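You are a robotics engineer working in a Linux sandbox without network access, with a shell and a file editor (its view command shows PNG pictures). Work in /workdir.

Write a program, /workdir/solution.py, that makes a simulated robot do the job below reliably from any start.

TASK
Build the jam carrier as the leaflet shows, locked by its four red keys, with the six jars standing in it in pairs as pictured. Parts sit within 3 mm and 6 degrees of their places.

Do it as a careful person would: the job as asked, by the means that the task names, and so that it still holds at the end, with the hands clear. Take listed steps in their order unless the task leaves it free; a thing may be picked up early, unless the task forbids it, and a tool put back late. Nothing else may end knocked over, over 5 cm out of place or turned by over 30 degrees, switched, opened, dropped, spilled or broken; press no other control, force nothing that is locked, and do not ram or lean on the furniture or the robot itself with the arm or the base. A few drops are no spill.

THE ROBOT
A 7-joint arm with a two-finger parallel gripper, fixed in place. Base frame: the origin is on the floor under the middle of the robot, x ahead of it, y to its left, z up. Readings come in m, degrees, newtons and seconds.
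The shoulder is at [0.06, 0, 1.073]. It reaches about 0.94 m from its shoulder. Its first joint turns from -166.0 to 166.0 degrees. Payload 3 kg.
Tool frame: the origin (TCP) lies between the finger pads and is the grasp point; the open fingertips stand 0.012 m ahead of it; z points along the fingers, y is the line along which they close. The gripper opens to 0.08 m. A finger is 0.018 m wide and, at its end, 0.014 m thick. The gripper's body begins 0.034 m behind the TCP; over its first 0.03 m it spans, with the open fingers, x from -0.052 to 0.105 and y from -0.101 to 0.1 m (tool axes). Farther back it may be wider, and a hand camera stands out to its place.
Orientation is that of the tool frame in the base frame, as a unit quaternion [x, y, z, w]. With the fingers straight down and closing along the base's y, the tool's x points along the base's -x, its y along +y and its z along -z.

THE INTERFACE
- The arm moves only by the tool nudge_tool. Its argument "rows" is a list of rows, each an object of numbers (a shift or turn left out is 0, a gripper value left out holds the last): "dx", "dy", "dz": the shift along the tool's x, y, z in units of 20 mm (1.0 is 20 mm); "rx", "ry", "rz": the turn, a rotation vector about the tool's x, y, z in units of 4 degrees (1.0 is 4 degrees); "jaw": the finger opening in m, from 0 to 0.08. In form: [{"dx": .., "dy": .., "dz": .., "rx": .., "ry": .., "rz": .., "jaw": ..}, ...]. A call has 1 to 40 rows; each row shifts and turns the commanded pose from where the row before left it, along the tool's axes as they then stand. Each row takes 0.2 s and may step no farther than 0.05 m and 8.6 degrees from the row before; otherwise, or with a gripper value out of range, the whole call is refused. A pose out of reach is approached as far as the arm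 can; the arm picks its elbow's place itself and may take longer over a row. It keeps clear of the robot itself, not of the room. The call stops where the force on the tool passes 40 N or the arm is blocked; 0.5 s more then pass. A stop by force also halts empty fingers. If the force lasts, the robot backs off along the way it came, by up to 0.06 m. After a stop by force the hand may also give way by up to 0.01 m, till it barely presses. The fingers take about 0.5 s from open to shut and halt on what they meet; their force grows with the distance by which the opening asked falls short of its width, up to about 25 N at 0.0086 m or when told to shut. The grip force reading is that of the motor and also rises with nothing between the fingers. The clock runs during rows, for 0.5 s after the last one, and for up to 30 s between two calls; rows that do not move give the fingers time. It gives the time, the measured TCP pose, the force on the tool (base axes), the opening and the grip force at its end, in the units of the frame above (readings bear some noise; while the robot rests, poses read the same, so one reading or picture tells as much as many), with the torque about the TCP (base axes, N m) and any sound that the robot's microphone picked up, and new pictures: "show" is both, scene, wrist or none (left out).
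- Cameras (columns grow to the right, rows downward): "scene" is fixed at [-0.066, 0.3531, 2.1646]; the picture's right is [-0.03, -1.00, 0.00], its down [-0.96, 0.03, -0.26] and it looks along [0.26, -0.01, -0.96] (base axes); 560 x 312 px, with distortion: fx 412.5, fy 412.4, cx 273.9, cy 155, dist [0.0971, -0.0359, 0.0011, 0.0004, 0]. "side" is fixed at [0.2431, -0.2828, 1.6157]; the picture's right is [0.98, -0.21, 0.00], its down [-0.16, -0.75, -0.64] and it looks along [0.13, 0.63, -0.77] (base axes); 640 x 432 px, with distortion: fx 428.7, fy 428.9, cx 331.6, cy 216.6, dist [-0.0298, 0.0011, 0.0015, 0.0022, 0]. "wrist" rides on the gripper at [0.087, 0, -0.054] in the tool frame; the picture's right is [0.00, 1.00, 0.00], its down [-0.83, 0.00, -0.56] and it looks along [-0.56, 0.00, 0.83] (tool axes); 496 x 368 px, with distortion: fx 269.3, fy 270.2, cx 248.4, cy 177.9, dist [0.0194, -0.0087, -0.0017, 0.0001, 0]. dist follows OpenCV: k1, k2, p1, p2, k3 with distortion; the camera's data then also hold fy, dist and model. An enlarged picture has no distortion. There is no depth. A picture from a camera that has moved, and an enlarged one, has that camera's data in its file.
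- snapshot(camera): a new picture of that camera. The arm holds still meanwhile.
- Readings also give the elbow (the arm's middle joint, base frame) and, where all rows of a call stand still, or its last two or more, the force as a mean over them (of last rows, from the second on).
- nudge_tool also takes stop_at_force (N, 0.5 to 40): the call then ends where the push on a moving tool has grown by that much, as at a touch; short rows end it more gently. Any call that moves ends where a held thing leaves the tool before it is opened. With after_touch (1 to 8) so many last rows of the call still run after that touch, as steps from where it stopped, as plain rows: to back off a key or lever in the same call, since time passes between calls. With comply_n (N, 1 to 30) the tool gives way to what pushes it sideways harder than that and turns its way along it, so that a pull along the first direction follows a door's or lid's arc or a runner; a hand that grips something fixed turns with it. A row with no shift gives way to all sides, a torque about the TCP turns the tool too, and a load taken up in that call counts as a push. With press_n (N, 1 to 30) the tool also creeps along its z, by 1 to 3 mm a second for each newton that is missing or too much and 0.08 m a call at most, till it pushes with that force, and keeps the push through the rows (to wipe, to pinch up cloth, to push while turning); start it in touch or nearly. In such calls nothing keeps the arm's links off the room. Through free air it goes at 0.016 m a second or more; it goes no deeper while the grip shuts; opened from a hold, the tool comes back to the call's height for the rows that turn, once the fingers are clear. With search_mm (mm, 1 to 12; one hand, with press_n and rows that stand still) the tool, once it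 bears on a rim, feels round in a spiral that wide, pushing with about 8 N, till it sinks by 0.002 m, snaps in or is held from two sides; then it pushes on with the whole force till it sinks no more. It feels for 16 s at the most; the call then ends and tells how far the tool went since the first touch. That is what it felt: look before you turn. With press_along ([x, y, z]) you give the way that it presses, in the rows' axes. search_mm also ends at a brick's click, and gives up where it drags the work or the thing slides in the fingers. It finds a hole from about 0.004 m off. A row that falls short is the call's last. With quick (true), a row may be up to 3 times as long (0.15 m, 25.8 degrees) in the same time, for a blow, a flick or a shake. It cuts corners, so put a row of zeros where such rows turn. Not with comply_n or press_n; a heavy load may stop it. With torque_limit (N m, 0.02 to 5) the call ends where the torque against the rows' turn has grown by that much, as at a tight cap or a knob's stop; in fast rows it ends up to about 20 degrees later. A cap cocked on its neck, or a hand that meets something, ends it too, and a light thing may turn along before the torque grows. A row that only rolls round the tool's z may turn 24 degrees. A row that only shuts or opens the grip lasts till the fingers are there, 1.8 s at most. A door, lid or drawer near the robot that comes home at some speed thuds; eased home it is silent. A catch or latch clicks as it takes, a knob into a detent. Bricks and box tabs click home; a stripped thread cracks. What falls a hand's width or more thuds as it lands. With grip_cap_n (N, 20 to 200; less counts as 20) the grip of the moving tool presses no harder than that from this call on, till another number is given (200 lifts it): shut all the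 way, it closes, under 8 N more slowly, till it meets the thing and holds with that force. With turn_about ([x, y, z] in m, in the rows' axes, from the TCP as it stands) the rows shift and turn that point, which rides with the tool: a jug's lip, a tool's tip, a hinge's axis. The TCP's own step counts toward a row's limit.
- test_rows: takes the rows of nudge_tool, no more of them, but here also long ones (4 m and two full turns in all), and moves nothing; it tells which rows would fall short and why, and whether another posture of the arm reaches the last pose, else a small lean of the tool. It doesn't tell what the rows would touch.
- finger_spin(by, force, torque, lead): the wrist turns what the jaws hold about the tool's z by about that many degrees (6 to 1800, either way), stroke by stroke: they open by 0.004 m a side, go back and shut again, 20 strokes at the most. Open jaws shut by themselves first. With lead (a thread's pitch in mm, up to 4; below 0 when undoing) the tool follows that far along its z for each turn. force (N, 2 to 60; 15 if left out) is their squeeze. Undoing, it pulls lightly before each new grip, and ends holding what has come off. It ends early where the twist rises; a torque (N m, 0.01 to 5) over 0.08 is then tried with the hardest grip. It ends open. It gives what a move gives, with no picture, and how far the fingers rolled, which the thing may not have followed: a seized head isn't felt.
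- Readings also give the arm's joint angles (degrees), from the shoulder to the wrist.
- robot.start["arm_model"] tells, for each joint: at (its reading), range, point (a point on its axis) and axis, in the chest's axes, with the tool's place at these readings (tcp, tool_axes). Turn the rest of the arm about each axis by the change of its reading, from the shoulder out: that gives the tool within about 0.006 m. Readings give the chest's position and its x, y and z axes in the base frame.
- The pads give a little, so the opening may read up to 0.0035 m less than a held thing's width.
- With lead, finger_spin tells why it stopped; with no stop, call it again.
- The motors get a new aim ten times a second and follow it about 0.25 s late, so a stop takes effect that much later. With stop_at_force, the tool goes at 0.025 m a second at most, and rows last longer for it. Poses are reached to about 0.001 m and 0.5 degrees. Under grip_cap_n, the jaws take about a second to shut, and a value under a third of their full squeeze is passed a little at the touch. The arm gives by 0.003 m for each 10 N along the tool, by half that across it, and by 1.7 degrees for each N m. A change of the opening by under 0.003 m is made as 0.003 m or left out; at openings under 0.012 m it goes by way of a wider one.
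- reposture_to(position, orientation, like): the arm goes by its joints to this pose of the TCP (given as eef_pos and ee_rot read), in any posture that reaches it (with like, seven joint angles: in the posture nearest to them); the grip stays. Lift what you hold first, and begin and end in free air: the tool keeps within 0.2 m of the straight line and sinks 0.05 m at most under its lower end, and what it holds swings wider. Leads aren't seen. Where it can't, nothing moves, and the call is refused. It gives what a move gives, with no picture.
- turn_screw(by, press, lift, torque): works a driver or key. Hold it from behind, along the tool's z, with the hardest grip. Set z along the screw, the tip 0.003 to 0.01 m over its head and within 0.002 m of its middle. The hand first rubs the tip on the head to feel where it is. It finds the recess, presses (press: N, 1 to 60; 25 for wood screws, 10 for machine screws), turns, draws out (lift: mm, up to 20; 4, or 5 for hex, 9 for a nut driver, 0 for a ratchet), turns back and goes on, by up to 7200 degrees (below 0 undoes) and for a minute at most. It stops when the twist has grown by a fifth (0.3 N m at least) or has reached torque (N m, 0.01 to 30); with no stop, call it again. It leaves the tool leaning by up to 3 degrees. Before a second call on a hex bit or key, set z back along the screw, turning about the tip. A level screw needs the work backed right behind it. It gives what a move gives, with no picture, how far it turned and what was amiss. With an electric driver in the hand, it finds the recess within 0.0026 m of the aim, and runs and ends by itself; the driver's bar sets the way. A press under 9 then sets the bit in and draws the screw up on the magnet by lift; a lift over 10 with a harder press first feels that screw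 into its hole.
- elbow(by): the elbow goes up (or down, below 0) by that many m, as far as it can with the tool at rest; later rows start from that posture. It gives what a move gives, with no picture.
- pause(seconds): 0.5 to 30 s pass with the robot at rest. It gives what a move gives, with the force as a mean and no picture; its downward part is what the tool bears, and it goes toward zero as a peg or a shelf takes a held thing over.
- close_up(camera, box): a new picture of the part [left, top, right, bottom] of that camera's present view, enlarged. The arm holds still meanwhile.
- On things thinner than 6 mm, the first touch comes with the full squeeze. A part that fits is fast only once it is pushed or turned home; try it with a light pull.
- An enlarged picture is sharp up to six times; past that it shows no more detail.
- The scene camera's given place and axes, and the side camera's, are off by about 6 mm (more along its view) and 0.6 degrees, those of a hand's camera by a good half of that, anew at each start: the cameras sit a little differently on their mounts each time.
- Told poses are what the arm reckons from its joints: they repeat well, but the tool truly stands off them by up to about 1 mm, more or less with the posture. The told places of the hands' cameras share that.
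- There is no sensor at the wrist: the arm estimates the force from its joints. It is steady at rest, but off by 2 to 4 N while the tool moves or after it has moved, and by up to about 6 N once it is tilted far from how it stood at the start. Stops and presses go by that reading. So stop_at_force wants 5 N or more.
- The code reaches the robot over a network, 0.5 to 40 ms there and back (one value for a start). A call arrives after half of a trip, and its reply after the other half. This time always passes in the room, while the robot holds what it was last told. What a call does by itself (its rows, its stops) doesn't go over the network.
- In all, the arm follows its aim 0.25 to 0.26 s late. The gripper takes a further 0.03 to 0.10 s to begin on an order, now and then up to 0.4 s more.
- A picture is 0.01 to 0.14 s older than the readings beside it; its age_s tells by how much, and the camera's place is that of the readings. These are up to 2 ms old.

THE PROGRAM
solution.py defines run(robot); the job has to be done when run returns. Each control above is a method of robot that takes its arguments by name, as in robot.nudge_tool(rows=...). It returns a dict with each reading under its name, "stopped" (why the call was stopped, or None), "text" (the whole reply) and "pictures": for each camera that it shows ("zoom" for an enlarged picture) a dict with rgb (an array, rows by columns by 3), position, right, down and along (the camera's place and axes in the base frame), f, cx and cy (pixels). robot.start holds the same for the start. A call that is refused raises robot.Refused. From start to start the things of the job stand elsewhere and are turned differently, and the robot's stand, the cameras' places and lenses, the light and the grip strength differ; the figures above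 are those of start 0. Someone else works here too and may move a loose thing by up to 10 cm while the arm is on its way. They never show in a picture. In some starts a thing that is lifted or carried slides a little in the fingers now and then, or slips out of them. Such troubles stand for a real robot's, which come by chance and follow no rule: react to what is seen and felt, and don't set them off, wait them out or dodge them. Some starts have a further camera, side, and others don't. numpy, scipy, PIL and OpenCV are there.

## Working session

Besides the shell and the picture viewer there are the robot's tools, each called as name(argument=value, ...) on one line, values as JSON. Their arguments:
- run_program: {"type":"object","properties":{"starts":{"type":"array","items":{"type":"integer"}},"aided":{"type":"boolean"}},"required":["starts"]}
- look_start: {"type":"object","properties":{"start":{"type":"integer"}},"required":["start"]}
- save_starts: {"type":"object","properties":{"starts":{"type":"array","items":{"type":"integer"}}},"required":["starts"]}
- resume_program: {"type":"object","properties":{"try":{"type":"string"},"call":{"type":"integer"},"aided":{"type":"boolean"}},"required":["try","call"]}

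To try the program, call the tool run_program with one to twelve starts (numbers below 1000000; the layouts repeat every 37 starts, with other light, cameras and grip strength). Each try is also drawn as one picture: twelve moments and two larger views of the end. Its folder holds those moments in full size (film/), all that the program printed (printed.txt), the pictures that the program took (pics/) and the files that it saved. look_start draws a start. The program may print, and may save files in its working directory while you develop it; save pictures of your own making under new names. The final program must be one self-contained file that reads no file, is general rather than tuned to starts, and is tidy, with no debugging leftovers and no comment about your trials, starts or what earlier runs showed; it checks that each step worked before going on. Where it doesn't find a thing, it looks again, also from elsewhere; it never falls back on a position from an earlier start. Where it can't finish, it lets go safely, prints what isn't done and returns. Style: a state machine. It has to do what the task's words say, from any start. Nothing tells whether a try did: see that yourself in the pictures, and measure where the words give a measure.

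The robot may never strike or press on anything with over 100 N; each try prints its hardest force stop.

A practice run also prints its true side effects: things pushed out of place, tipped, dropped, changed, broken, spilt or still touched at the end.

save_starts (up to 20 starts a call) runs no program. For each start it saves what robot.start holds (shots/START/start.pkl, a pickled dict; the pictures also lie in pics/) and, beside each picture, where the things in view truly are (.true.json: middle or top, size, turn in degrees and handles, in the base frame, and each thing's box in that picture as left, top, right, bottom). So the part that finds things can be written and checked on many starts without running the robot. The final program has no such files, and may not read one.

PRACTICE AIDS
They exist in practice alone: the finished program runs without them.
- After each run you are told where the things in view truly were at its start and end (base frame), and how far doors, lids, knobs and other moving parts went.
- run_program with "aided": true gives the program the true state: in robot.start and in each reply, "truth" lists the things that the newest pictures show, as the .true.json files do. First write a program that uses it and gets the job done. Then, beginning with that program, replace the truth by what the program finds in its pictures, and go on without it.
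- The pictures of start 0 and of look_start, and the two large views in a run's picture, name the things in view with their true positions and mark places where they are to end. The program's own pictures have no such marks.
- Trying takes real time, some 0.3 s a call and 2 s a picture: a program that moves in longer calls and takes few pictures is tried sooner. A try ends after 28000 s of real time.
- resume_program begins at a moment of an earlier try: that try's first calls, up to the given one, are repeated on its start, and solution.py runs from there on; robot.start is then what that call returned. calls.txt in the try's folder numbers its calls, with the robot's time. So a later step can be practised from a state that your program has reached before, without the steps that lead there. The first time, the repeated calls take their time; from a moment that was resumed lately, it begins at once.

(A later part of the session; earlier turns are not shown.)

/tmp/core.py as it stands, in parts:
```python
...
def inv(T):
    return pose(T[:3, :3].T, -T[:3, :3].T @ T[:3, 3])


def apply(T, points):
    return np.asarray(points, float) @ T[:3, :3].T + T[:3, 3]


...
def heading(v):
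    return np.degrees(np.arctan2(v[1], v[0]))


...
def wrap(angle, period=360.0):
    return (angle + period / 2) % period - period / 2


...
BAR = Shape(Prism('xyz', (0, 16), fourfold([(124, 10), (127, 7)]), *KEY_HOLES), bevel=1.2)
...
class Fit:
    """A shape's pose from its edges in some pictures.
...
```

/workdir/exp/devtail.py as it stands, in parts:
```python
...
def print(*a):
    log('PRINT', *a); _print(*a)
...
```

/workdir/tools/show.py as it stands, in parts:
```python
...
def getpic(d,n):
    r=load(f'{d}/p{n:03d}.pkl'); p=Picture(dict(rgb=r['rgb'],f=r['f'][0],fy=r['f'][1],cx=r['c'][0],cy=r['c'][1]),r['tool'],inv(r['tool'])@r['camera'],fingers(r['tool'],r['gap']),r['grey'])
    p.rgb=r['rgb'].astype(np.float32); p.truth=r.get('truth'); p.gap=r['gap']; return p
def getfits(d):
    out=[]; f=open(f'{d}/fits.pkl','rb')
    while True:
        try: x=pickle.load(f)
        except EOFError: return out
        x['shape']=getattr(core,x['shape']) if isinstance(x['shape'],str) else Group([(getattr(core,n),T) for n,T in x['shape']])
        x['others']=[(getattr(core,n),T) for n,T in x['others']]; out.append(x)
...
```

```bash
cd /workdir && sed -n 470,572p runs/023_start7/log.txt | cut -c1-200
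```

```text
RESULT bar True [92. -1. 136.4]
== choose left 2 call 602 t 787.3 cpu 80 mb 293 q [38. -21. 1. 140. 0. 60. -47.]
== locate bar call 602 t 787.3 cpu 80 mb 293 q [38. -21. 1. 140. 0. 60. -47.]
fit sight BAR [186] six [3.1 -0.4 -0.3 -0. 0. -0.1] sup 0.83 n 163
fit sight BAR [186] six [1.4 1.2 0.1 -0. -0. -0.] sup 0.46 n 155
fit sight BAR [186, 187] six [0.8 -0.1 -0.5 -0. 0.2 -0.] sup 0.77 n 299
fit sight BAR [186, 187] six [1.6 -1.7 0.9 0. -0.2 0.] sup 0.42 n 294
== grip bar call 608 t 793.0 cpu 80 mb 293 q [44. 12. 9. 130. -5. 40. -46.]
move grip True err [-1.1 0.1 0.3] ang 0.37 F [0.5 -0.6 0.1] gap 34.3
closed 19.0 F [-1. -0.3 0.3]
== push_bar bar call 610 t 796.5 cpu 80 mb 293 q [44. 15. 9. 130. -7. 36. -45.]
move go True err [-0.1 0.3 -0.3] ang 0.14 F [0.1 0.6 1.2] gap 19.0 part-seat [83.3 0.5 -0.2 0. -0.1 0.1]
move go True err [-1.1 -0.1 -0.7] ang 0.14 F [-0.5 -0.1 1.1] gap 19.0 part-seat [45. 0.1 -0.7 0. -0.1 0.1]
fit see_held BAR [188] six [-0.9 -0.1 -0.5 0. -0.6 0.1] sup 0.85 n 142
fit see_carrier group [188] six [-0.3 -0.3 0.1 0. -0. 0.2] sup 0.84 n 158
move go True err [-0.7 0.2 -0.3] ang 0.36 F [1.3 0.3 0.4] gap 19.0 part-seat [38.2 -0. -0.6 0.2 0.2 -0.2]
move go True err [-1.6 -0.1 -0.1] ang 0.31 F [-0.9 0.8 1.3] gap 19.0 part-seat [28.4 -0.2 -0.4 0.2 0.2 -0.1]
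STOP nudge_tool stopped in row 5: the force on the tool changed by as much as was asked; the commanded pose now lies on the row's line, as far along as the tool got | clock: 809.0 eef_pos: [0.3683, 0.
move push False err [26.2 0.8 0.4] ang 0.42 F [2. -1.7 2.4] gap 19.0 part-seat [22.6 0.7 0.1 0.3 0.3 -0.1]
expect 26.2 of 4.0 [26.1 0.7 0.1 0.3 0.3 -0.1]
TROUBLE the bar does not go in call 616 pic 188
== recover bar call 616 t 809.0 cpu 81 mb 293 q [49. 20. 9. 121. -6. 39. -41.]
move back_off True err [0.5 -1. -0.4] ang 0.00 F [0.2 -1. 2.1] gap 25.2
fit see_carrier group [189, 190] six [-3.7 0.8 0.5 0.2 -0.4 -0.4] sup 0.67 n 605
== choose left 2 call 624 t 820.0 cpu 81 mb 293 q [47. -6. -1. 140. -0. 47. -48.]
== locate bar call 624 t 820.0 cpu 81 mb 293 q [47. -6. -1. 140. -0. 47. -48.]
fit sight BAR [192] six [-3.5 0.2 -1. -0. 0.1 -0.1] sup 0.68 n 121
fit sight BAR [192] six [0.1 1.4 0.5 0. -0.1 -0.3] sup 0.45 n 121
fit sight BAR [192, 193] six [1.4 0. -1.6 -0. -0.1 0.1] sup 0.64 n 269
fit sight BAR [192, 193] six [0.1 -0.6 1.7 0. -0. 1.1] sup 0.49 n 275
== grip bar call 630 t 824.6 cpu 82 mb 293 q [53. 11. -1. 131. -1. 37. -49.]
move grip True err [0.2 0.1 -0.2] ang 0.28 F [-0.2 0.4 -0.5] gap 34.3
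closed 19.0 F [0.9 0.9 0.8]
== centre_bar bar call 632 t 827.3 cpu 82 mb 293 q [53. 14. -0. 131. -1. 34. -50.]
move go True err [3.2 1. -0.1] ang 0.48 F [5.3 -0.7 2.8] gap 19.0 part-seat [3. 1.5 -2.5 0.1 0.2 -0.1]
move go True err [0.9 0.8 -0.] ang 0.46 F [2.9 0.1 0.7] gap 19.0 part-seat [4. 1.4 -2.4 0.3 0.2 -0.3]
move go True err [1.7 0.9 -0.] ang 0.48 F [4.4 0.3 0.8] gap 19.0 part-seat [3.5 1.4 -2.4 0.1 0.2 -0.1]
== release bar call 635 t 832.1 cpu 82 mb 293 q [54. 16. 0. 128. -1. 36. -47.]
== verify bar call 639 t 837.0 cpu 82 mb 293 q [53. 6. 2. 125. -0. 49. -48.]
fit see_carrier group [195, 196, 194] six [-12.3 1. 0.6 -0. 0. -0.] sup 0.63 n 376
fit see_bar BAR [195, 196] six [-1.3 1. -2.4 -0.6 -0.2 0.4] sup 0.39 n 206
fit see_bar BAR [195, 196] six [-24.8 0.9 -1.9 -0.5 0.5 0.6] sup 0.47 n 234
RESULT bar True [24.8 -0.9 134.1]
== choose left 2 call 644 t 844.0 cpu 83 mb 293 q [52. -10. -4. 130. -1. 60. -46.]
== locate bar call 644 t 844.0 cpu 83 mb 293 q [52. -10. -4. 130. -1. 60. -46.]
fit sight BAR [198] six [-6.6 -1.1 -1.2 -0. 0.1 -1.] sup 0.63 n 129
fit sight BAR [198] six [0.2 -0. 0.5 -0. -0.1 -1.3] sup 0.41 n 126
fit sight BAR [198, 199] six [0.7 0.1 -0.3 -0. 0.1 0.1] sup 0.54 n 288
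fit sight BAR [198, 199] six [0.1 1.1 1.4 -0. -0.1 -0.7] sup 0.42 n 284
== grip bar call 650 t 849.0 cpu 83 mb 293 q [58. 12. -5. 130. 1. 38. -50.]
move grip True err [-0.1 0.5 -0.5] ang 0.26 F [-0.3 -1.3 1.3] gap 34.3
closed 19.0 F [-0.9 0.4 1.]
== centre_bar bar call 652 t 851.5 cpu 83 mb 293 q [58. 15. -5. 130. 1. 35. -50.]
move go True err [3. 0.9 -0.8] ang 0.27 F [7.6 0.4 1.3] gap 19.0 part-seat [7.2 1.1 -3.8 0.2 -0.8 -0.4]
move go True err [0.5 1.2 -0.6] ang 0.25 F [4.2 -0.8 1.4] gap 19.0 part-seat [8. 1.5 -3.6 0.2 -0.8 -0.2]
move go True err [1.4 1. -0.7] ang 0.25 F [4.9 0. 1.] gap 19.0 part-seat [7.6 1.2 -3.7 0.2 -0.8 -0.2]
== release bar call 655 t 856.5 cpu 83 mb 293 q [59. 17. -4. 127. 1. 36. -48.]
== verify bar call 659 t 859.8 cpu 83 mb 293 q [58. 7. -3. 124. -0. 50. -47.]
fit see_carrier group [201, 202, 200] six [-14.4 0.6 0.3 0.1 -0. 0.1] sup 0.60 n 391
fit see_bar BAR [201, 202] six [-4.5 0.1 -3.1 -0.4 0. 0.2] sup 0.40 n 207
fit see_bar BAR [201, 202] six [-15.9 0.1 -2.5 -0.3 0.4 0.2] sup 0.42 n 221
RESULT bar False [0. 0. 136.]
TROUBLE the bar is not in its place call 664 pic 202
== recover bar call 664 t 866.9 cpu 84 mb 293 q [62. -8. -12. 128. -2. 60. -44.]
move back_off True err [-0.7 0.3 -0.1] ang 0.34 F [-0.3 -0.8 0.] gap 79.9
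== search bar call 666 t 870.0 cpu 84 mb 293 q [62. -10. -11. 125. -2. 64. -44.]
fit see_bar BAR [203, 204, 205] six [-4.3 0.4 -1. -0.1 -0.3 1.] sup 0.38 n 377
fit see_bar BAR [203, 204, 205] six [-15.4 0.4 -0.3 0.4 0.4 0.9] sup 0.41 n 409
RESULT bar False [0. 0. 136.]
FOUND bar [203, 204, 205] (array([379.1, 453.9, 867.6]), 'up', array([0.1, 0. , 1.]))
FOUND bar [206, 207] None
fit see_carrier group [208, 209] six [-14.7 0.3 -0.1 0.3 -0.2 -0.2] sup 0.58 n 607
== choose left 2 call 680 t 898.2 cpu 95 mb 293 q [59. -3. -10. 136. -1. 48. -47.]
== locate bar call 680 t 898.2 cpu 96 mb 293 q [59. -3. -10. 136. -1. 48. -47.]
fit sight BAR [211] six [9. 0.6 -0. -0. -0.3 -0.1] sup 0.85 n 145
fit sight BAR [211] six [0.2 -1.2 0. 0. -0. -0.2] sup 0.45 n 143
fit sight BAR [211, 212] six [0.5 -0.1 -0.4 -0. -0.3 0.1] sup 0.79 n 262
fit sight BAR [211, 212] six [0.1 -1.7 0.3 0. 0. -0.] sup 0.43 n 263
== grip bar call 686 t 903.5 cpu 97 mb 293 q [59. 12. -5. 132. 19. 30. -64.]
move grip True err [0.1 -0.3 0.5] ang 0.15 F [-0.5 -1. 1.2] gap 33.7
closed 19.4 F [-1.2 0.3 1.3]
== lift bar call 688 t 906.2 cpu 97 mb 293 q [58. 15. -4. 132. 20. 27. -66.]
== carry bar call 689 t 907.5 cpu 97 mb 293 q [58. 11. -5. 132. 18. 31. -64.]
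fit see_held BAR [213] six [1.2 0.2 1.3 0. -1.5 0.1] sup 0.06 n 148
fit see_held BAR [213] six [-6.7 -0.1 12.6 -0.1 15.5 -0.2] sup 0.29 n 115
fit see_held BAR [213] six [-36.7 0. 2.1 0. -10.8 0.2] sup 0.25 n 148
== bring bar call 690 t 907.5 cpu 97 mb 293 q [58. 11. -5. 132. 18. 31. -64.]
STOP nudge_tool stopped in row 4: the force on the tool passed its limit at 55 N (the readings are from after the stop); the commanded pose is now the measured one | clock: 911.5 eef_pos: [0.526, 0.34
move follow False err [-88.3 -34.7 69.6] ang 99.16 F [-2.8 -2.2 -4.] gap 19.7
TROUBLE the arm was stopped on its way: stopped in row 4: the force on the tool passed its limit at 55 N (the readings are from after the stop); the commanded call 692 pic 213
== recover bar call 692 t 911.5 cpu 98 mb 293 q [45. 21. -9. 125. 25. 31. -84.]
move back_off True err [1.4 -0.7 -2.8] ang 0.30 F [-1.6 -2.2 -10.6] gap 19.7
fit see_carrier group [214, 215] six [-0.3 0.2 0. 0. 0. -0.1] sup 0.05 n 627
TROUBLE the carrier is not where it was call 699 pic 215
== recover bar call 699 t 924.0 cpu 98 mb 293 q [58. -2. -8. 134. -1. 48. -46.]
move back_off True err [0.2 -0.2 1.3] ang 0.32 F [-1.8 -0.2 -17.4] gap 19.4
== put_away bar call 701 t 926.6 cpu 98 mb 293 q [58. -5. -8. 132. -2. 52. -46.]
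== bring bar call 701 t 926.6 cpu 100 mb 293 q [58. -5. -8. 132. -2. 52. -46.]
STOP nudge_tool stopped in row 10: the force on the tool passed its limit at 69 N (the readings are from after the stop); the commanded pose is now the measured one | clock: 930.5 eef_pos: [0.4884, 0.
move follow False err [-22.6 -87.8 51.6] ang 72.63 F [0.3 -1.4 -5.6] gap 0.0
TROUBLE the arm was stopped on its way: stopped in row 10: the force on the tool passed its limit at 69 N (the readings are from after the stop); the commande call 702 pic 215
== recover bar call 702 t 930.5 cpu 100 mb 293 q [48. 14. -15. 141. -9. 19. -30.]
move back_off True err [0.4 -0.4 -3.5] ang 0.77 F [1.3 -1.9 -7.8] gap 25.2
```

```bash
cd /workdir && grep -n "^BAR\|^END\|^KEY\|^JAR\|^LID\|^SIDE\|^LONG\|^SHORT\|^FLOOR" -A3 src/a_geometry.py | cut -c1-220 | head -60; OMP_NUM_THREADS=1 python tools/show.py runs/023_start7 188r 189r 190r 191r 193r 194r 195r 196r c3
```

```text
250:KEY_HOLES = [rectangle(100, 117, -4.5, 4.5), rectangle(-117, -100, -4.5, 4.5)]
251:FLOOR_OUTLINE = fourfold([(90, 68), (90, 24), (124, 24), (127, 21)])
252:FLOOR = Shape(Prism('xyz', (12, 24), FLOOR_OUTLINE, rectangle(-90, 90, -2.5, 2.5), *KEY_HOLES))
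253:END_OUTLINE = mirrored([(78, 0), (78, 70), (70.5, 70), (68.5, 68), (68.5, 45.5), (59.5, 45.5), (59.5, 65.5),
254-                        (23.5, 152), (15.5, 159)])
255:END = Shape(Prism('xzy', (-5, 5), END_OUTLINE, rectangle(-24.5, 24.5, 11.5, 24.5), rectangle(-10.5, 10.5, 127.5, 144.5)))
256-RACKED_ENDS = Shape(*[Prism('xzy', (y - 5, y + 5), [(u, max(v + 8, 28)) for u, v in END_OUTLINE]) for y in (-25, 25)])
257:SIDE = Shape(Prism('xzy', (-4, 4), mirrored(slot(95.25, 5.75, 0, 22.5) + [(113, 0), (113, 46)])))
258-RACKED_SIDES = Shape(box(-113, 113, 16, 24, 22, 54), box(-113, 113, 56, 64, 22, 54))
259:LONG = Shape(Prism('xzy', (-2, 2), mirrored([(87, 0), (89, 2), (89, 42)] + slot(30.4, 2.5, 42, -18.25)[::-1])))
260:SHORT = Shape(Prism('xzy', (-2, 2), slot(0, 2.5, 0, 18.25) + [(59, 0), (59, 36), (-59, 36), (-59, 0)]))
261:BAR = Shape(Prism('xyz', (0, 16), fourfold([(124, 10), (127, 7)]), *KEY_HOLES), bevel=1.2)
262:KEY = Shape(Prism('yzx', (-8, 8), mirrored([(4, 0), (4, 20), (8, 20), (8, 38)])), step=4.0, bevel=2.0)
263:JAR = Shape(drum(26, 0, 55), drum(22.5, 61, 74))
264:LID = Shape(drum(22.5, 61, 73.4))
265-
266-
267-def rack(length, width, top, rows):
--
273:END_RACK = rack(84, 46, 28, [(-25, 5.5), (25, 5.5)])
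274:SIDE_RACK = rack(130, 82, 22, [(-60, 2.5), (-20, 2.5), (20, 4.5), (60, 4.5)])
275-RACK_PLATE = Shape(box(-130, 130, -82, 82, 0, 15), step=12.0)
276-BLOCK_HOLES = (-75, -25, 25, 75)
277-BLOCK = Shape(Prism('xyz', (0, 24), rectangle(-100, 100, -22, 22),
```

View /workdir/pics/m.png

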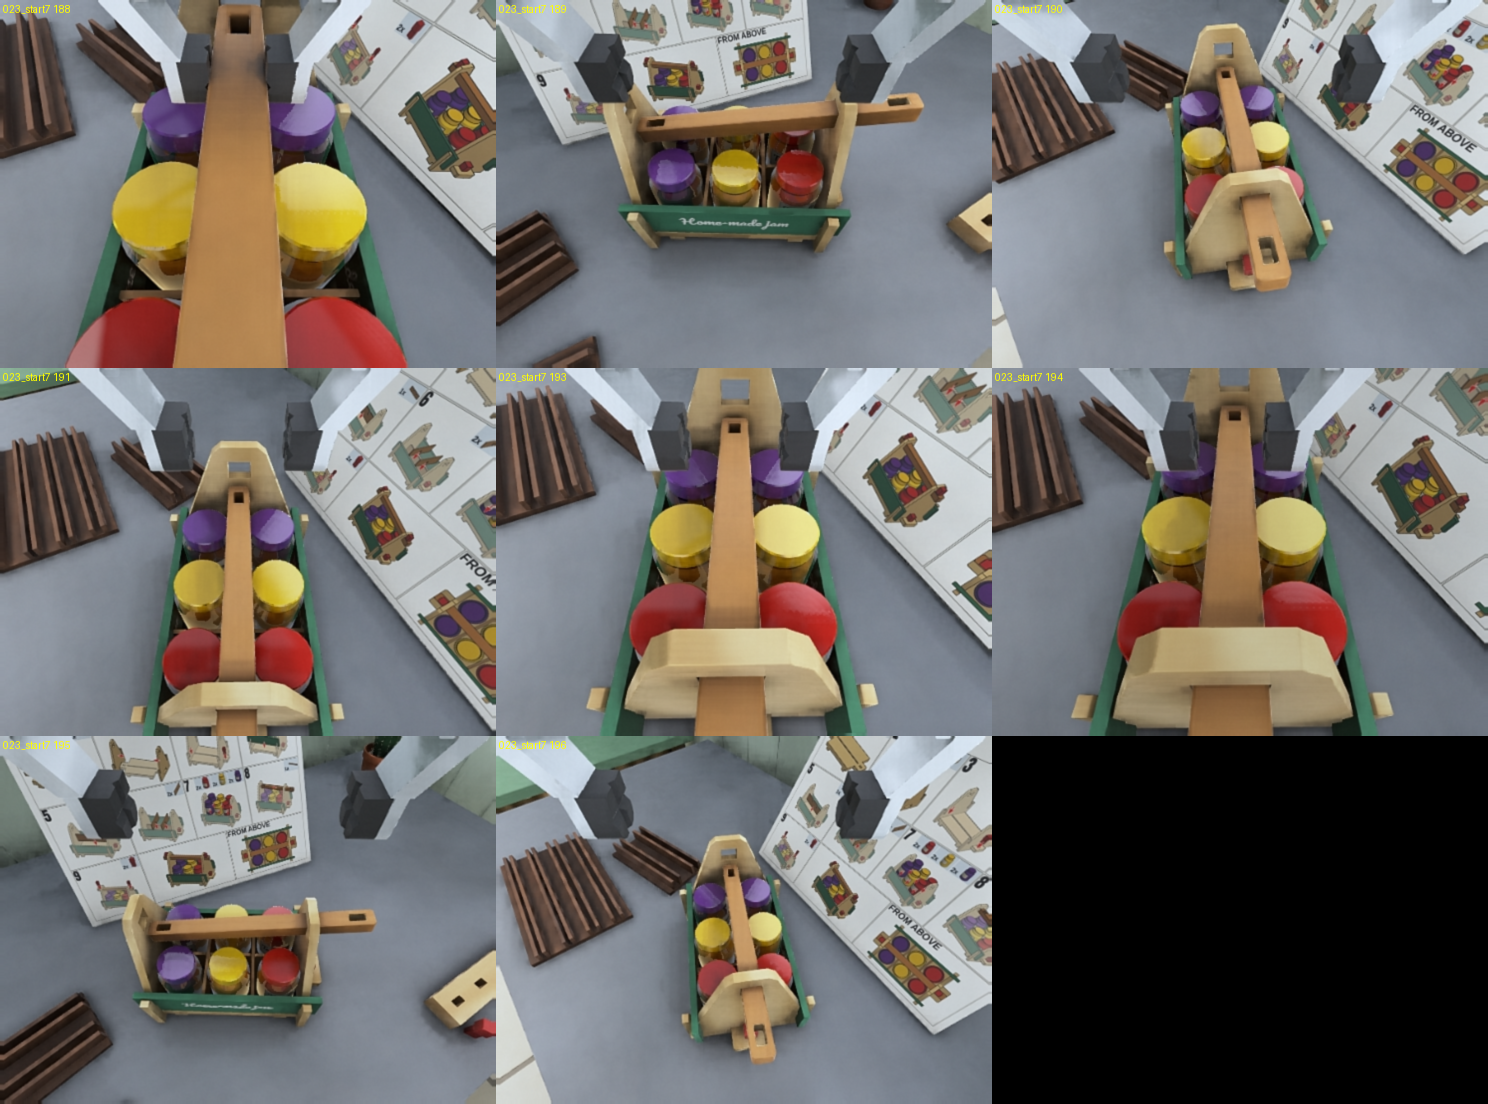

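```bash
cd /workdir && sed -n 440,470p runs/023_start7/log.txt | cut -c1-170; cat > /tmp/b1.py <<'E'
import sys; sys.path.insert(0,'/workdir/tools')
from show import *
import glob,re
for run in sorted(glob.glob('/workdir/runs/02[1-3]_start*')):
    try: F=getfits(run)
    except Exception as e: continue
    for f in F:
        if f['who']=='see_bar' or (f['who']=='<listcomp>' and f['shape']=='BAR'):
            if f['slack'][0]>10: continue
            pics=[getpic(run,n) for n in f['pics']]
            others=[(globals()[s],T) for s,T in f['others']]
            g=Fit(BAR,f['pose'],pics,(3,1,3,0.5,3,0.5),None,others,'wood')
            fl=[T for s,T in f['others'] if s=='FLOOR'][0]
            S=inv(fl)@g.pose
            print(run[-11:],f['pics'],'mid',apply(S,BAR.middle).round(1),'tilt %.2f'%np.degrees(np.arcsin(S[2,0]*np.sign(S[0,0]))),'yaw %.2f'%wrap(heading(S[:3,0]),180),'sup %.2f'%g.support)
E
sed -n 1,40p tools/show.py; OMP_NUM_THREADS=1 python /tmp/b1.py 2>&1 | awk '{ if ($0 ~ /mid \[ *-?9[0-9]/ || $0 ~ /mid \[ *-?8[0-9]/ || $0 ~ /rror/) print }'
```

```text
== locate bar call 564 t 738.5 cpu 78 mb 293 q [39. 11. 1. 116. -0. 53. -132.]
fit sight BAR [176] six [0.9 0.2 0.5 -0. 0.2 0.2] sup 0.95 n 174
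fit sight BAR [176] six [-4.2 -1.6 -0.1 0. 0.1 0.2] sup 0.50 n 169
fit sight BAR [176, 177] six [-0.4 -0.1 0.4 -0. 0. -0.] sup 0.93 n 327
fit sight BAR [176, 177] six [-0.2 -1.8 -0.6 0. 0. -0.] sup 0.46 n 318
== grip bar call 570 t 744.7 cpu 78 mb 293 q [52. 12. 19. 160. 85. 12. -147.]
move grip True err [0.2 -0.5 -0.4] ang 0.24 F [-0.2 0. 1.1] gap 33.7
closed 19.4 F [-0.8 0.7 1.1]
== lift bar call 572 t 747.2 cpu 78 mb 293 q [55. 18. 16. 156. 97. 11. -159.]
== carry bar call 573 t 748.5 cpu 78 mb 293 q [55. 9. 16. 161. 83. 13. -144.]
fit see_held BAR [178] six [0.7 -0. 0.4 -0. -0.5 0.1] sup 0.79 n 154
== bring bar call 574 t 748.5 cpu 78 mb 293 q [55. 9. 16. 161. 83. 13. -144.]
== thread_bar bar call 584 t 759.1 cpu 78 mb 293 q [20. -6. 2. 153. 32. 34. -107.]
fit see_held BAR [179] six [-0. 0. -0. -0. -0. -0.] sup 0.80 n 154
fit see_carrier group [179] six [-0.5 -0.3 -0.2 -0. 0.1 0.5] sup 0.73 n 97
fit see_held BAR [180] six [0. -0. -0. -0. 0. -0.] sup 0.84 n 154
fit see_carrier group [180] six [0.3 0.4 1.1 -0. -0. -0.8] sup 0.79 n 105
move go True err [0.4 0.3 -0.2] ang 0.14 F [0.3 -1.9 -0.4] gap 19.4 part-seat [134.4 0.3 -0.1 0.1 0.1 0.1]
move go True err [-0.7 -0.4 1.2] ang 0.35 F [-0. -0.2 -1.3] gap 19.4 part-seat [124.4 -0.3 1.1 0.2 -0.2 -0.2]
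move push True err [-0.5 0.3 1.2] ang 0.24 F [1. -1.1 -1.4] gap 19.4 part-seat [109.5 0.3 1.1 0. -0.2 0.]
fit see_held BAR [181] six [-0. -0. 0. -0. 0.2 0.] sup 0.86 n 148
fit see_carrier group [181] six [-0.5 0.5 0.7 -0. -0. -0.1] sup 0.74 n 117
expect 2.5 of 5.0 [0.1 0. 1.4 -0. -0.5 0.1]
move push True err [-1.5 -0.6 0.3] ang 0.29 F [3. 2.9 -3.] gap 19.4 part-seat [-3.4 -0.7 0.2 -0.1 -0.2 0.2]
expect 1.9 of 4.0 [-1.4 -0.7 0.2 -0.1 -0.2 0.2]
== release bar call 593 t 776.3 cpu 79 mb 293 q [31. 6. 13. 145. 36. 24. -92.]
== verify bar call 597 t 780.0 cpu 79 mb 293 q [29. -8. 12. 144. 28. 40. -83.]
fit see_carrier group [183, 184, 182] six [-0.2 -0.3 0.7 0.1 0. 0.1] sup 0.72 n 372
fit see_bar BAR [183, 184] six [3. 1. 0.4 -0.2 1.8 0.2] sup 0.75 n 253
fit see_bar BAR [183, 184] six [3.1 1. 0.4 -0.1 1.8 0.2] sup 0.74 n 253
RESULT bar True [92. -1. 136.4]
"""show.py RUNDIR n1 n2 ... : pictures with the last fits drawn (cyan) ; suffix r = raw"""
import sys; sys.path.insert(0,'/workdir/tools')
from dev import *
def getpic(d,n):
    r=load(f'{d}/p{n:03d}.pkl'); p=Picture(dict(rgb=r['rgb'],f=r['f'][0],fy=r['f'][1],cx=r['c'][0],cy=r['c'][1]),r['tool'],inv(r['tool'])@r['camera'],fingers(r['tool'],r['gap']),r['grey'])
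    p.rgb=r['rgb'].astype(np.float32); p.truth=r.get('truth'); p.gap=r['gap']; return p
def getfits(d):
    out=[]; f=open(f'{d}/fits.pkl','rb')
    while True:
        try: x=pickle.load(f)
        except EOFError: return out
        x['shape']=getattr(core,x['shape']) if isinstance(x['shape'],str) else Group([(getattr(core,n),T) for n,T in x['shape']])
        x['others']=[(getattr(core,n),T) for n,T in x['others']]; out.append(x)
if __name__=='__main__':
    ims=[];labs=[]; cols=3; sc=1
    for a in sys.argv[1:]:
        if a.startswith('runs'): d=a; F=getfits(d) if os.path.exists(d+'/fits.pkl') else []; continue
        if a.startswith('c'): cols=int(a[1:]); continue
        if a.startswith('x'): sc=float(a[1:]); continue
        n=int(a.rstrip('r')); p=getpic(d,n); im=cv2.resize(p.rgb.astype(np.uint8),None,fx=sc,fy=sc,interpolation=cv2.INTER_CUBIC)
        for x in F if not a.endswith('r') else ():
            if n in x['pics'] and (n==x['pics'][-1] or x['who'] in('measure','see_carrier','check')):
                e=Edges(p,x['shape'],x['pose'],x['others'],spacing=5.0)
                for q in e.pixels: cv2.circle(im,tuple(((q+0.5)*sc*16-8).astype(int)),11,(0,255,255) if x['who']=='see_carrier' else (255,0,255) if x['colour']!='red' else (255,255,0),-1,cv2.LINE_AA,4)
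        ims.append(im[::-1,::-1].copy()); labs.append(f'{d[5:]} {n}')
    mont(ims,'/workdir/pics/m.png',min(cols,len(ims)),labels=labs)
KeyError: <core.Shape object at 0x7fc13cf10440>
```

```bash
cd /workdir && grep -n -B22 -A22 "TROUBLE" runs/023_start8/log.txt | cut -c1-170 | cut -d- -f2- ; echo; grep -n -B4 "PRINT" runs/023_start11/log.txt | cut -c1-170; grep -B8 "call 51 pic" runs/023_start16/log.txt | cut -c1-170;  grep -B8 "call 720 pic" runs/023_start10/log.txt | cut -c1-170
```

```text
== choose left 11 call 295 t 395.4 cpu 49 mb 289 q [42. -3. -5. 136. -0. 46. -46.]
== locate long divider call 295 t 395.4 cpu 49 mb 289 q [42. -3. -5. 136. -0. 46. -46.]
fit sight LONG [92] six [-1.2 -0.5 1.5 -0. -0.2 0.1] sup 0.94 n 177
fit sight LONG [92, 93] six [-0.3 0.1 0.9 -0.1 0.2 -0.] sup 0.88 n 346
== grip long divider call 301 t 401.6 cpu 50 mb 289 q [73. 29. 11. 122. -12. 29. -41.]
move grip True err [-0.5 0.2 0.1] ang 0.17 F [0. -1.4 -0.4] gap 18.2
closed 4.2 F [1.3 -0.7 0.2]
== lift long divider call 303 t 403.9 cpu 50 mb 289 q [74. 32. 10. 122. -13. 27. -40.]
== carry long divider call 304 t 405.3 cpu 50 mb 289 q [72. 28. 12. 123. -12. 30. -41.]
fit see_held LONG [94] six [-0.1 -0. 0.4 -0. 0.1 0.] sup 0.91 n 154
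== bring long divider call 305 t 405.3 cpu 50 mb 289 q [72. 28. 12. 123. -12. 30. -41.]
== set_divider long divider call 308 t 411.5 cpu 50 mb 289 q [60. 15. -10. 128. 5. 37. -1.]
fit see_held LONG [95] six [-0.2 -0. 0.6 -0. 0.2 0.1] sup 0.80 n 144
fit see_carrier group [95] six [1.5 -0.4 0.2 -0.2 -0.1 0.1] sup 0.56 n 345
fit see_held LONG [96] six [0.1 -0. -0.1 -0. -0.1 0.] sup 0.66 n 144
fit see_carrier group [96] six [-0.4 0.2 0.4 0. 0.1 -0.1] sup 0.73 n 133
move go True err [-0.7 0.4 0.] ang 0.23 F [0.4 -0.2 -1.8] gap 3.0 part-seat [-0.6 0.3 7. -0.2 -0.1 -0.1]
move go True err [-0.6 0.2 2.7] ang 0.71 F [-3.5 0.4 5.3] gap 3.0 part-seat [-0.2 0.1 4. -0.2 -0.7 -0.1]
move push True err [-0.6 0.1 3.9] ang 0.96 F [-4. 0.6 7.6] gap 3.0 part-seat [0. -0.1 3.6 -0.2 -0.9 0.]
fit see_held LONG [97] six [-0.2 -0. 0.2 0. -0.6 -0.1] sup 0.89 n 142
fit see_carrier group [97] six [-0.1 0.2 0.9 0. 0. -0.] sup 0.69 n 62
expect 5.0 of 4.0 [0.8 -0.3 2.7 -0.2 -1.5 0.2]
240:TROUBLE the long divider does not go in call 315 pic 97
== recover long divider call 315 t 419.0 cpu 51 mb 289 q [55. 27. -4. 128. 4. 24. -24.]
move back_off True err [-0.6 0.5 0.2] ang 0.25 F [0.2 0.4 -0.9] gap 3.0 part-seat [0.3 0.4 27.8 -0.1 -1.6 0.1]
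fit see_carrier group [98, 99] six [0. -0.4 0.5 -0.1 -0. 0.1] sup 0.68 n 715
== carry long divider call 322 t 429.4 cpu 52 mb 289 q [58. -10. -16. 144. -4. 47. -45.]
fit see_held LONG [100] six [-0.1 0.1 0.2 0. 0.3 -0.] sup 0.76 n 143
== bring long divider call 323 t 429.4 cpu 52 mb 289 q [58. -10. -16. 144. -4. 47. -45.]
== set_divider long divider call 325 t 433.5 cpu 52 mb 289 q [60. 15. -11. 128. 5. 37. -1.]
fit see_held LONG [101] six [0.1 -0. -0.1 -0. 0.2 -0.] sup 0.81 n 143
fit see_carrier group [101] six [0.5 0.3 0.5 -0.1 -0.1 0.1] sup 0.60 n 329
fit see_held LONG [102] six [0.2 -0. -0.2 -0. -0.2 0.1] sup 0.63 n 143
fit see_held LONG [102] six [0.3 -0. -0.2 -0. -0.1 0.1] sup 0.63 n 142
fit see_held LONG [102] six [0.5 -0. -0.3 -0. 0. 0.1] sup 0.63 n 144
fit see_carrier group [102] six [-0.3 0.5 0.8 0.1 -0.1 -0.2] sup 0.71 n 133
move go True err [-0.4 0.4 0.3] ang 0.13 F [-0.3 -1. -1.2] gap 3.0 part-seat [-0.5 0.3 7.3 -0.1 0.1 -0.]
move go True err [0.2 -0. 0.5] ang 0.17 F [1. -0.7 -0.7] gap 3.0 part-seat [0.1 0. 2. 0.1 0.1 -0.]
move push True err [-0.1 0.2 0.5] ang 0.17 F [-0.4 0.7 0.6] gap 3.0 part-seat [-0.2 0.3 0.5 0.1 0.1 -0.]
fit see_held LONG [103] six [-0.1 -0. 0.2 0. -0.2 -0.1] sup 0.90 n 143
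fit see_carrier group [103] six [-0.4 0.6 0.8 0.1 -0. -0.] sup 0.74 n 49
expect 0.7 of 4.0 [0.5 -0.4 0.2 0.1 -0.1 0.]
== release long divider call 332 t 441.1 cpu 53 mb 289 q [55. 28. -4. 127. 4. 26. -23.]
== verify long divider call 336 t 444.6 cpu 53 mb 289 q [55. 15. -4. 128. 2. 37. -22.]
fit see_carrier group [105, 106, 104] six [-0. -0.3 0.6 -0.1 -0.1 0.1] sup 0.73 n 530

597-fit measure LID [208, 209, 210, 211] six [-0.9 -0.2 -0.5 -0.3 0.9 0.] sup 0.34 n 76
598-fit measure LID [208, 209, 210, 211] six [-1.1 -0.2 -0.5 -0.5 2. 0.] sup 0.36 n 77
599-fit measure LID [208, 209, 210, 211] six [-1.4 0.4 -4.5 25.2 4. 0.] sup 0.38 n 66
600-RESULT tomato jar False [1.4 -0.4 -0.5 -0.2 -1. 0.] sup 0.34 n 76
601:PRINT The tomato jar does not look as if it is in its place.
== set_down quince jar call 41 t 90.9 cpu 42 mb 383 q [36. 45. -13. 86. 12. 51. 20.]
fit see_held LID [19] six [0. 0. 0. -0. -0. 0.] sup 0.92 n 114
move set_down True err [0.3 -0. 1.7] ang 0.25 F [-0.2 0.6 1.9] gap 44.5
== release quince jar call 44 t 93.8 cpu 42 mb 383 q [36. 49. -12. 85. 12. 48. 20.]
== verify quince jar call 48 t 96.9 cpu 42 mb 383 q [38. 40. -15. 85. 12. 57. 20.]
fit sight LID [20] six [-1.1 0.2 0.9 0. -0.3 -0.] sup 0.73 n 120
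== choose left 17 call 48 t 96.9 cpu 42 mb 383 q [38. 40. -15. 85. 12. 57. 20.]
== locate floor call 48 t 96.9 cpu 44 mb 383 q [38. 40. -15. 85. 12. 57. 20.]
TROUBLE the key is not where it was call 51 pic 21
== verify key call 714 t 930.5 cpu 101 mb 291 q [14. 34. -0. 108. 80. 58. 44.]
fit sight KEY [224] six [-1.1 -6.7 0.1 0. -0. 0.3] sup 0.57 n 93
== choose left 2 call 714 t 930.5 cpu 101 mb 291 q [14. 34. -0. 108. 80. 58. 44.]
== locate key call 714 t 930.5 cpu 101 mb 291 q [14. 34. -0. 108. 80. 58. 44.]
fit sight KEY [226] six [-13.7 -2.9 1.2 0. -0.2 0.7] sup 0.43 n 142
fit sight KEY [226] six [-1.5 -2.5 0.5 0.3 -0.3 0.6] sup 0.33 n 162
fit sight KEY [226, 227] six [-0.8 -0.4 1.8 0. -0.2 0.] sup 0.32 n 328
fit sight KEY [226, 227] six [-1.5 -0.4 3.6 -0. -0.4 0.4] sup 0.35 n 354
TROUBLE the key is not where it was call 720 pic 227
```

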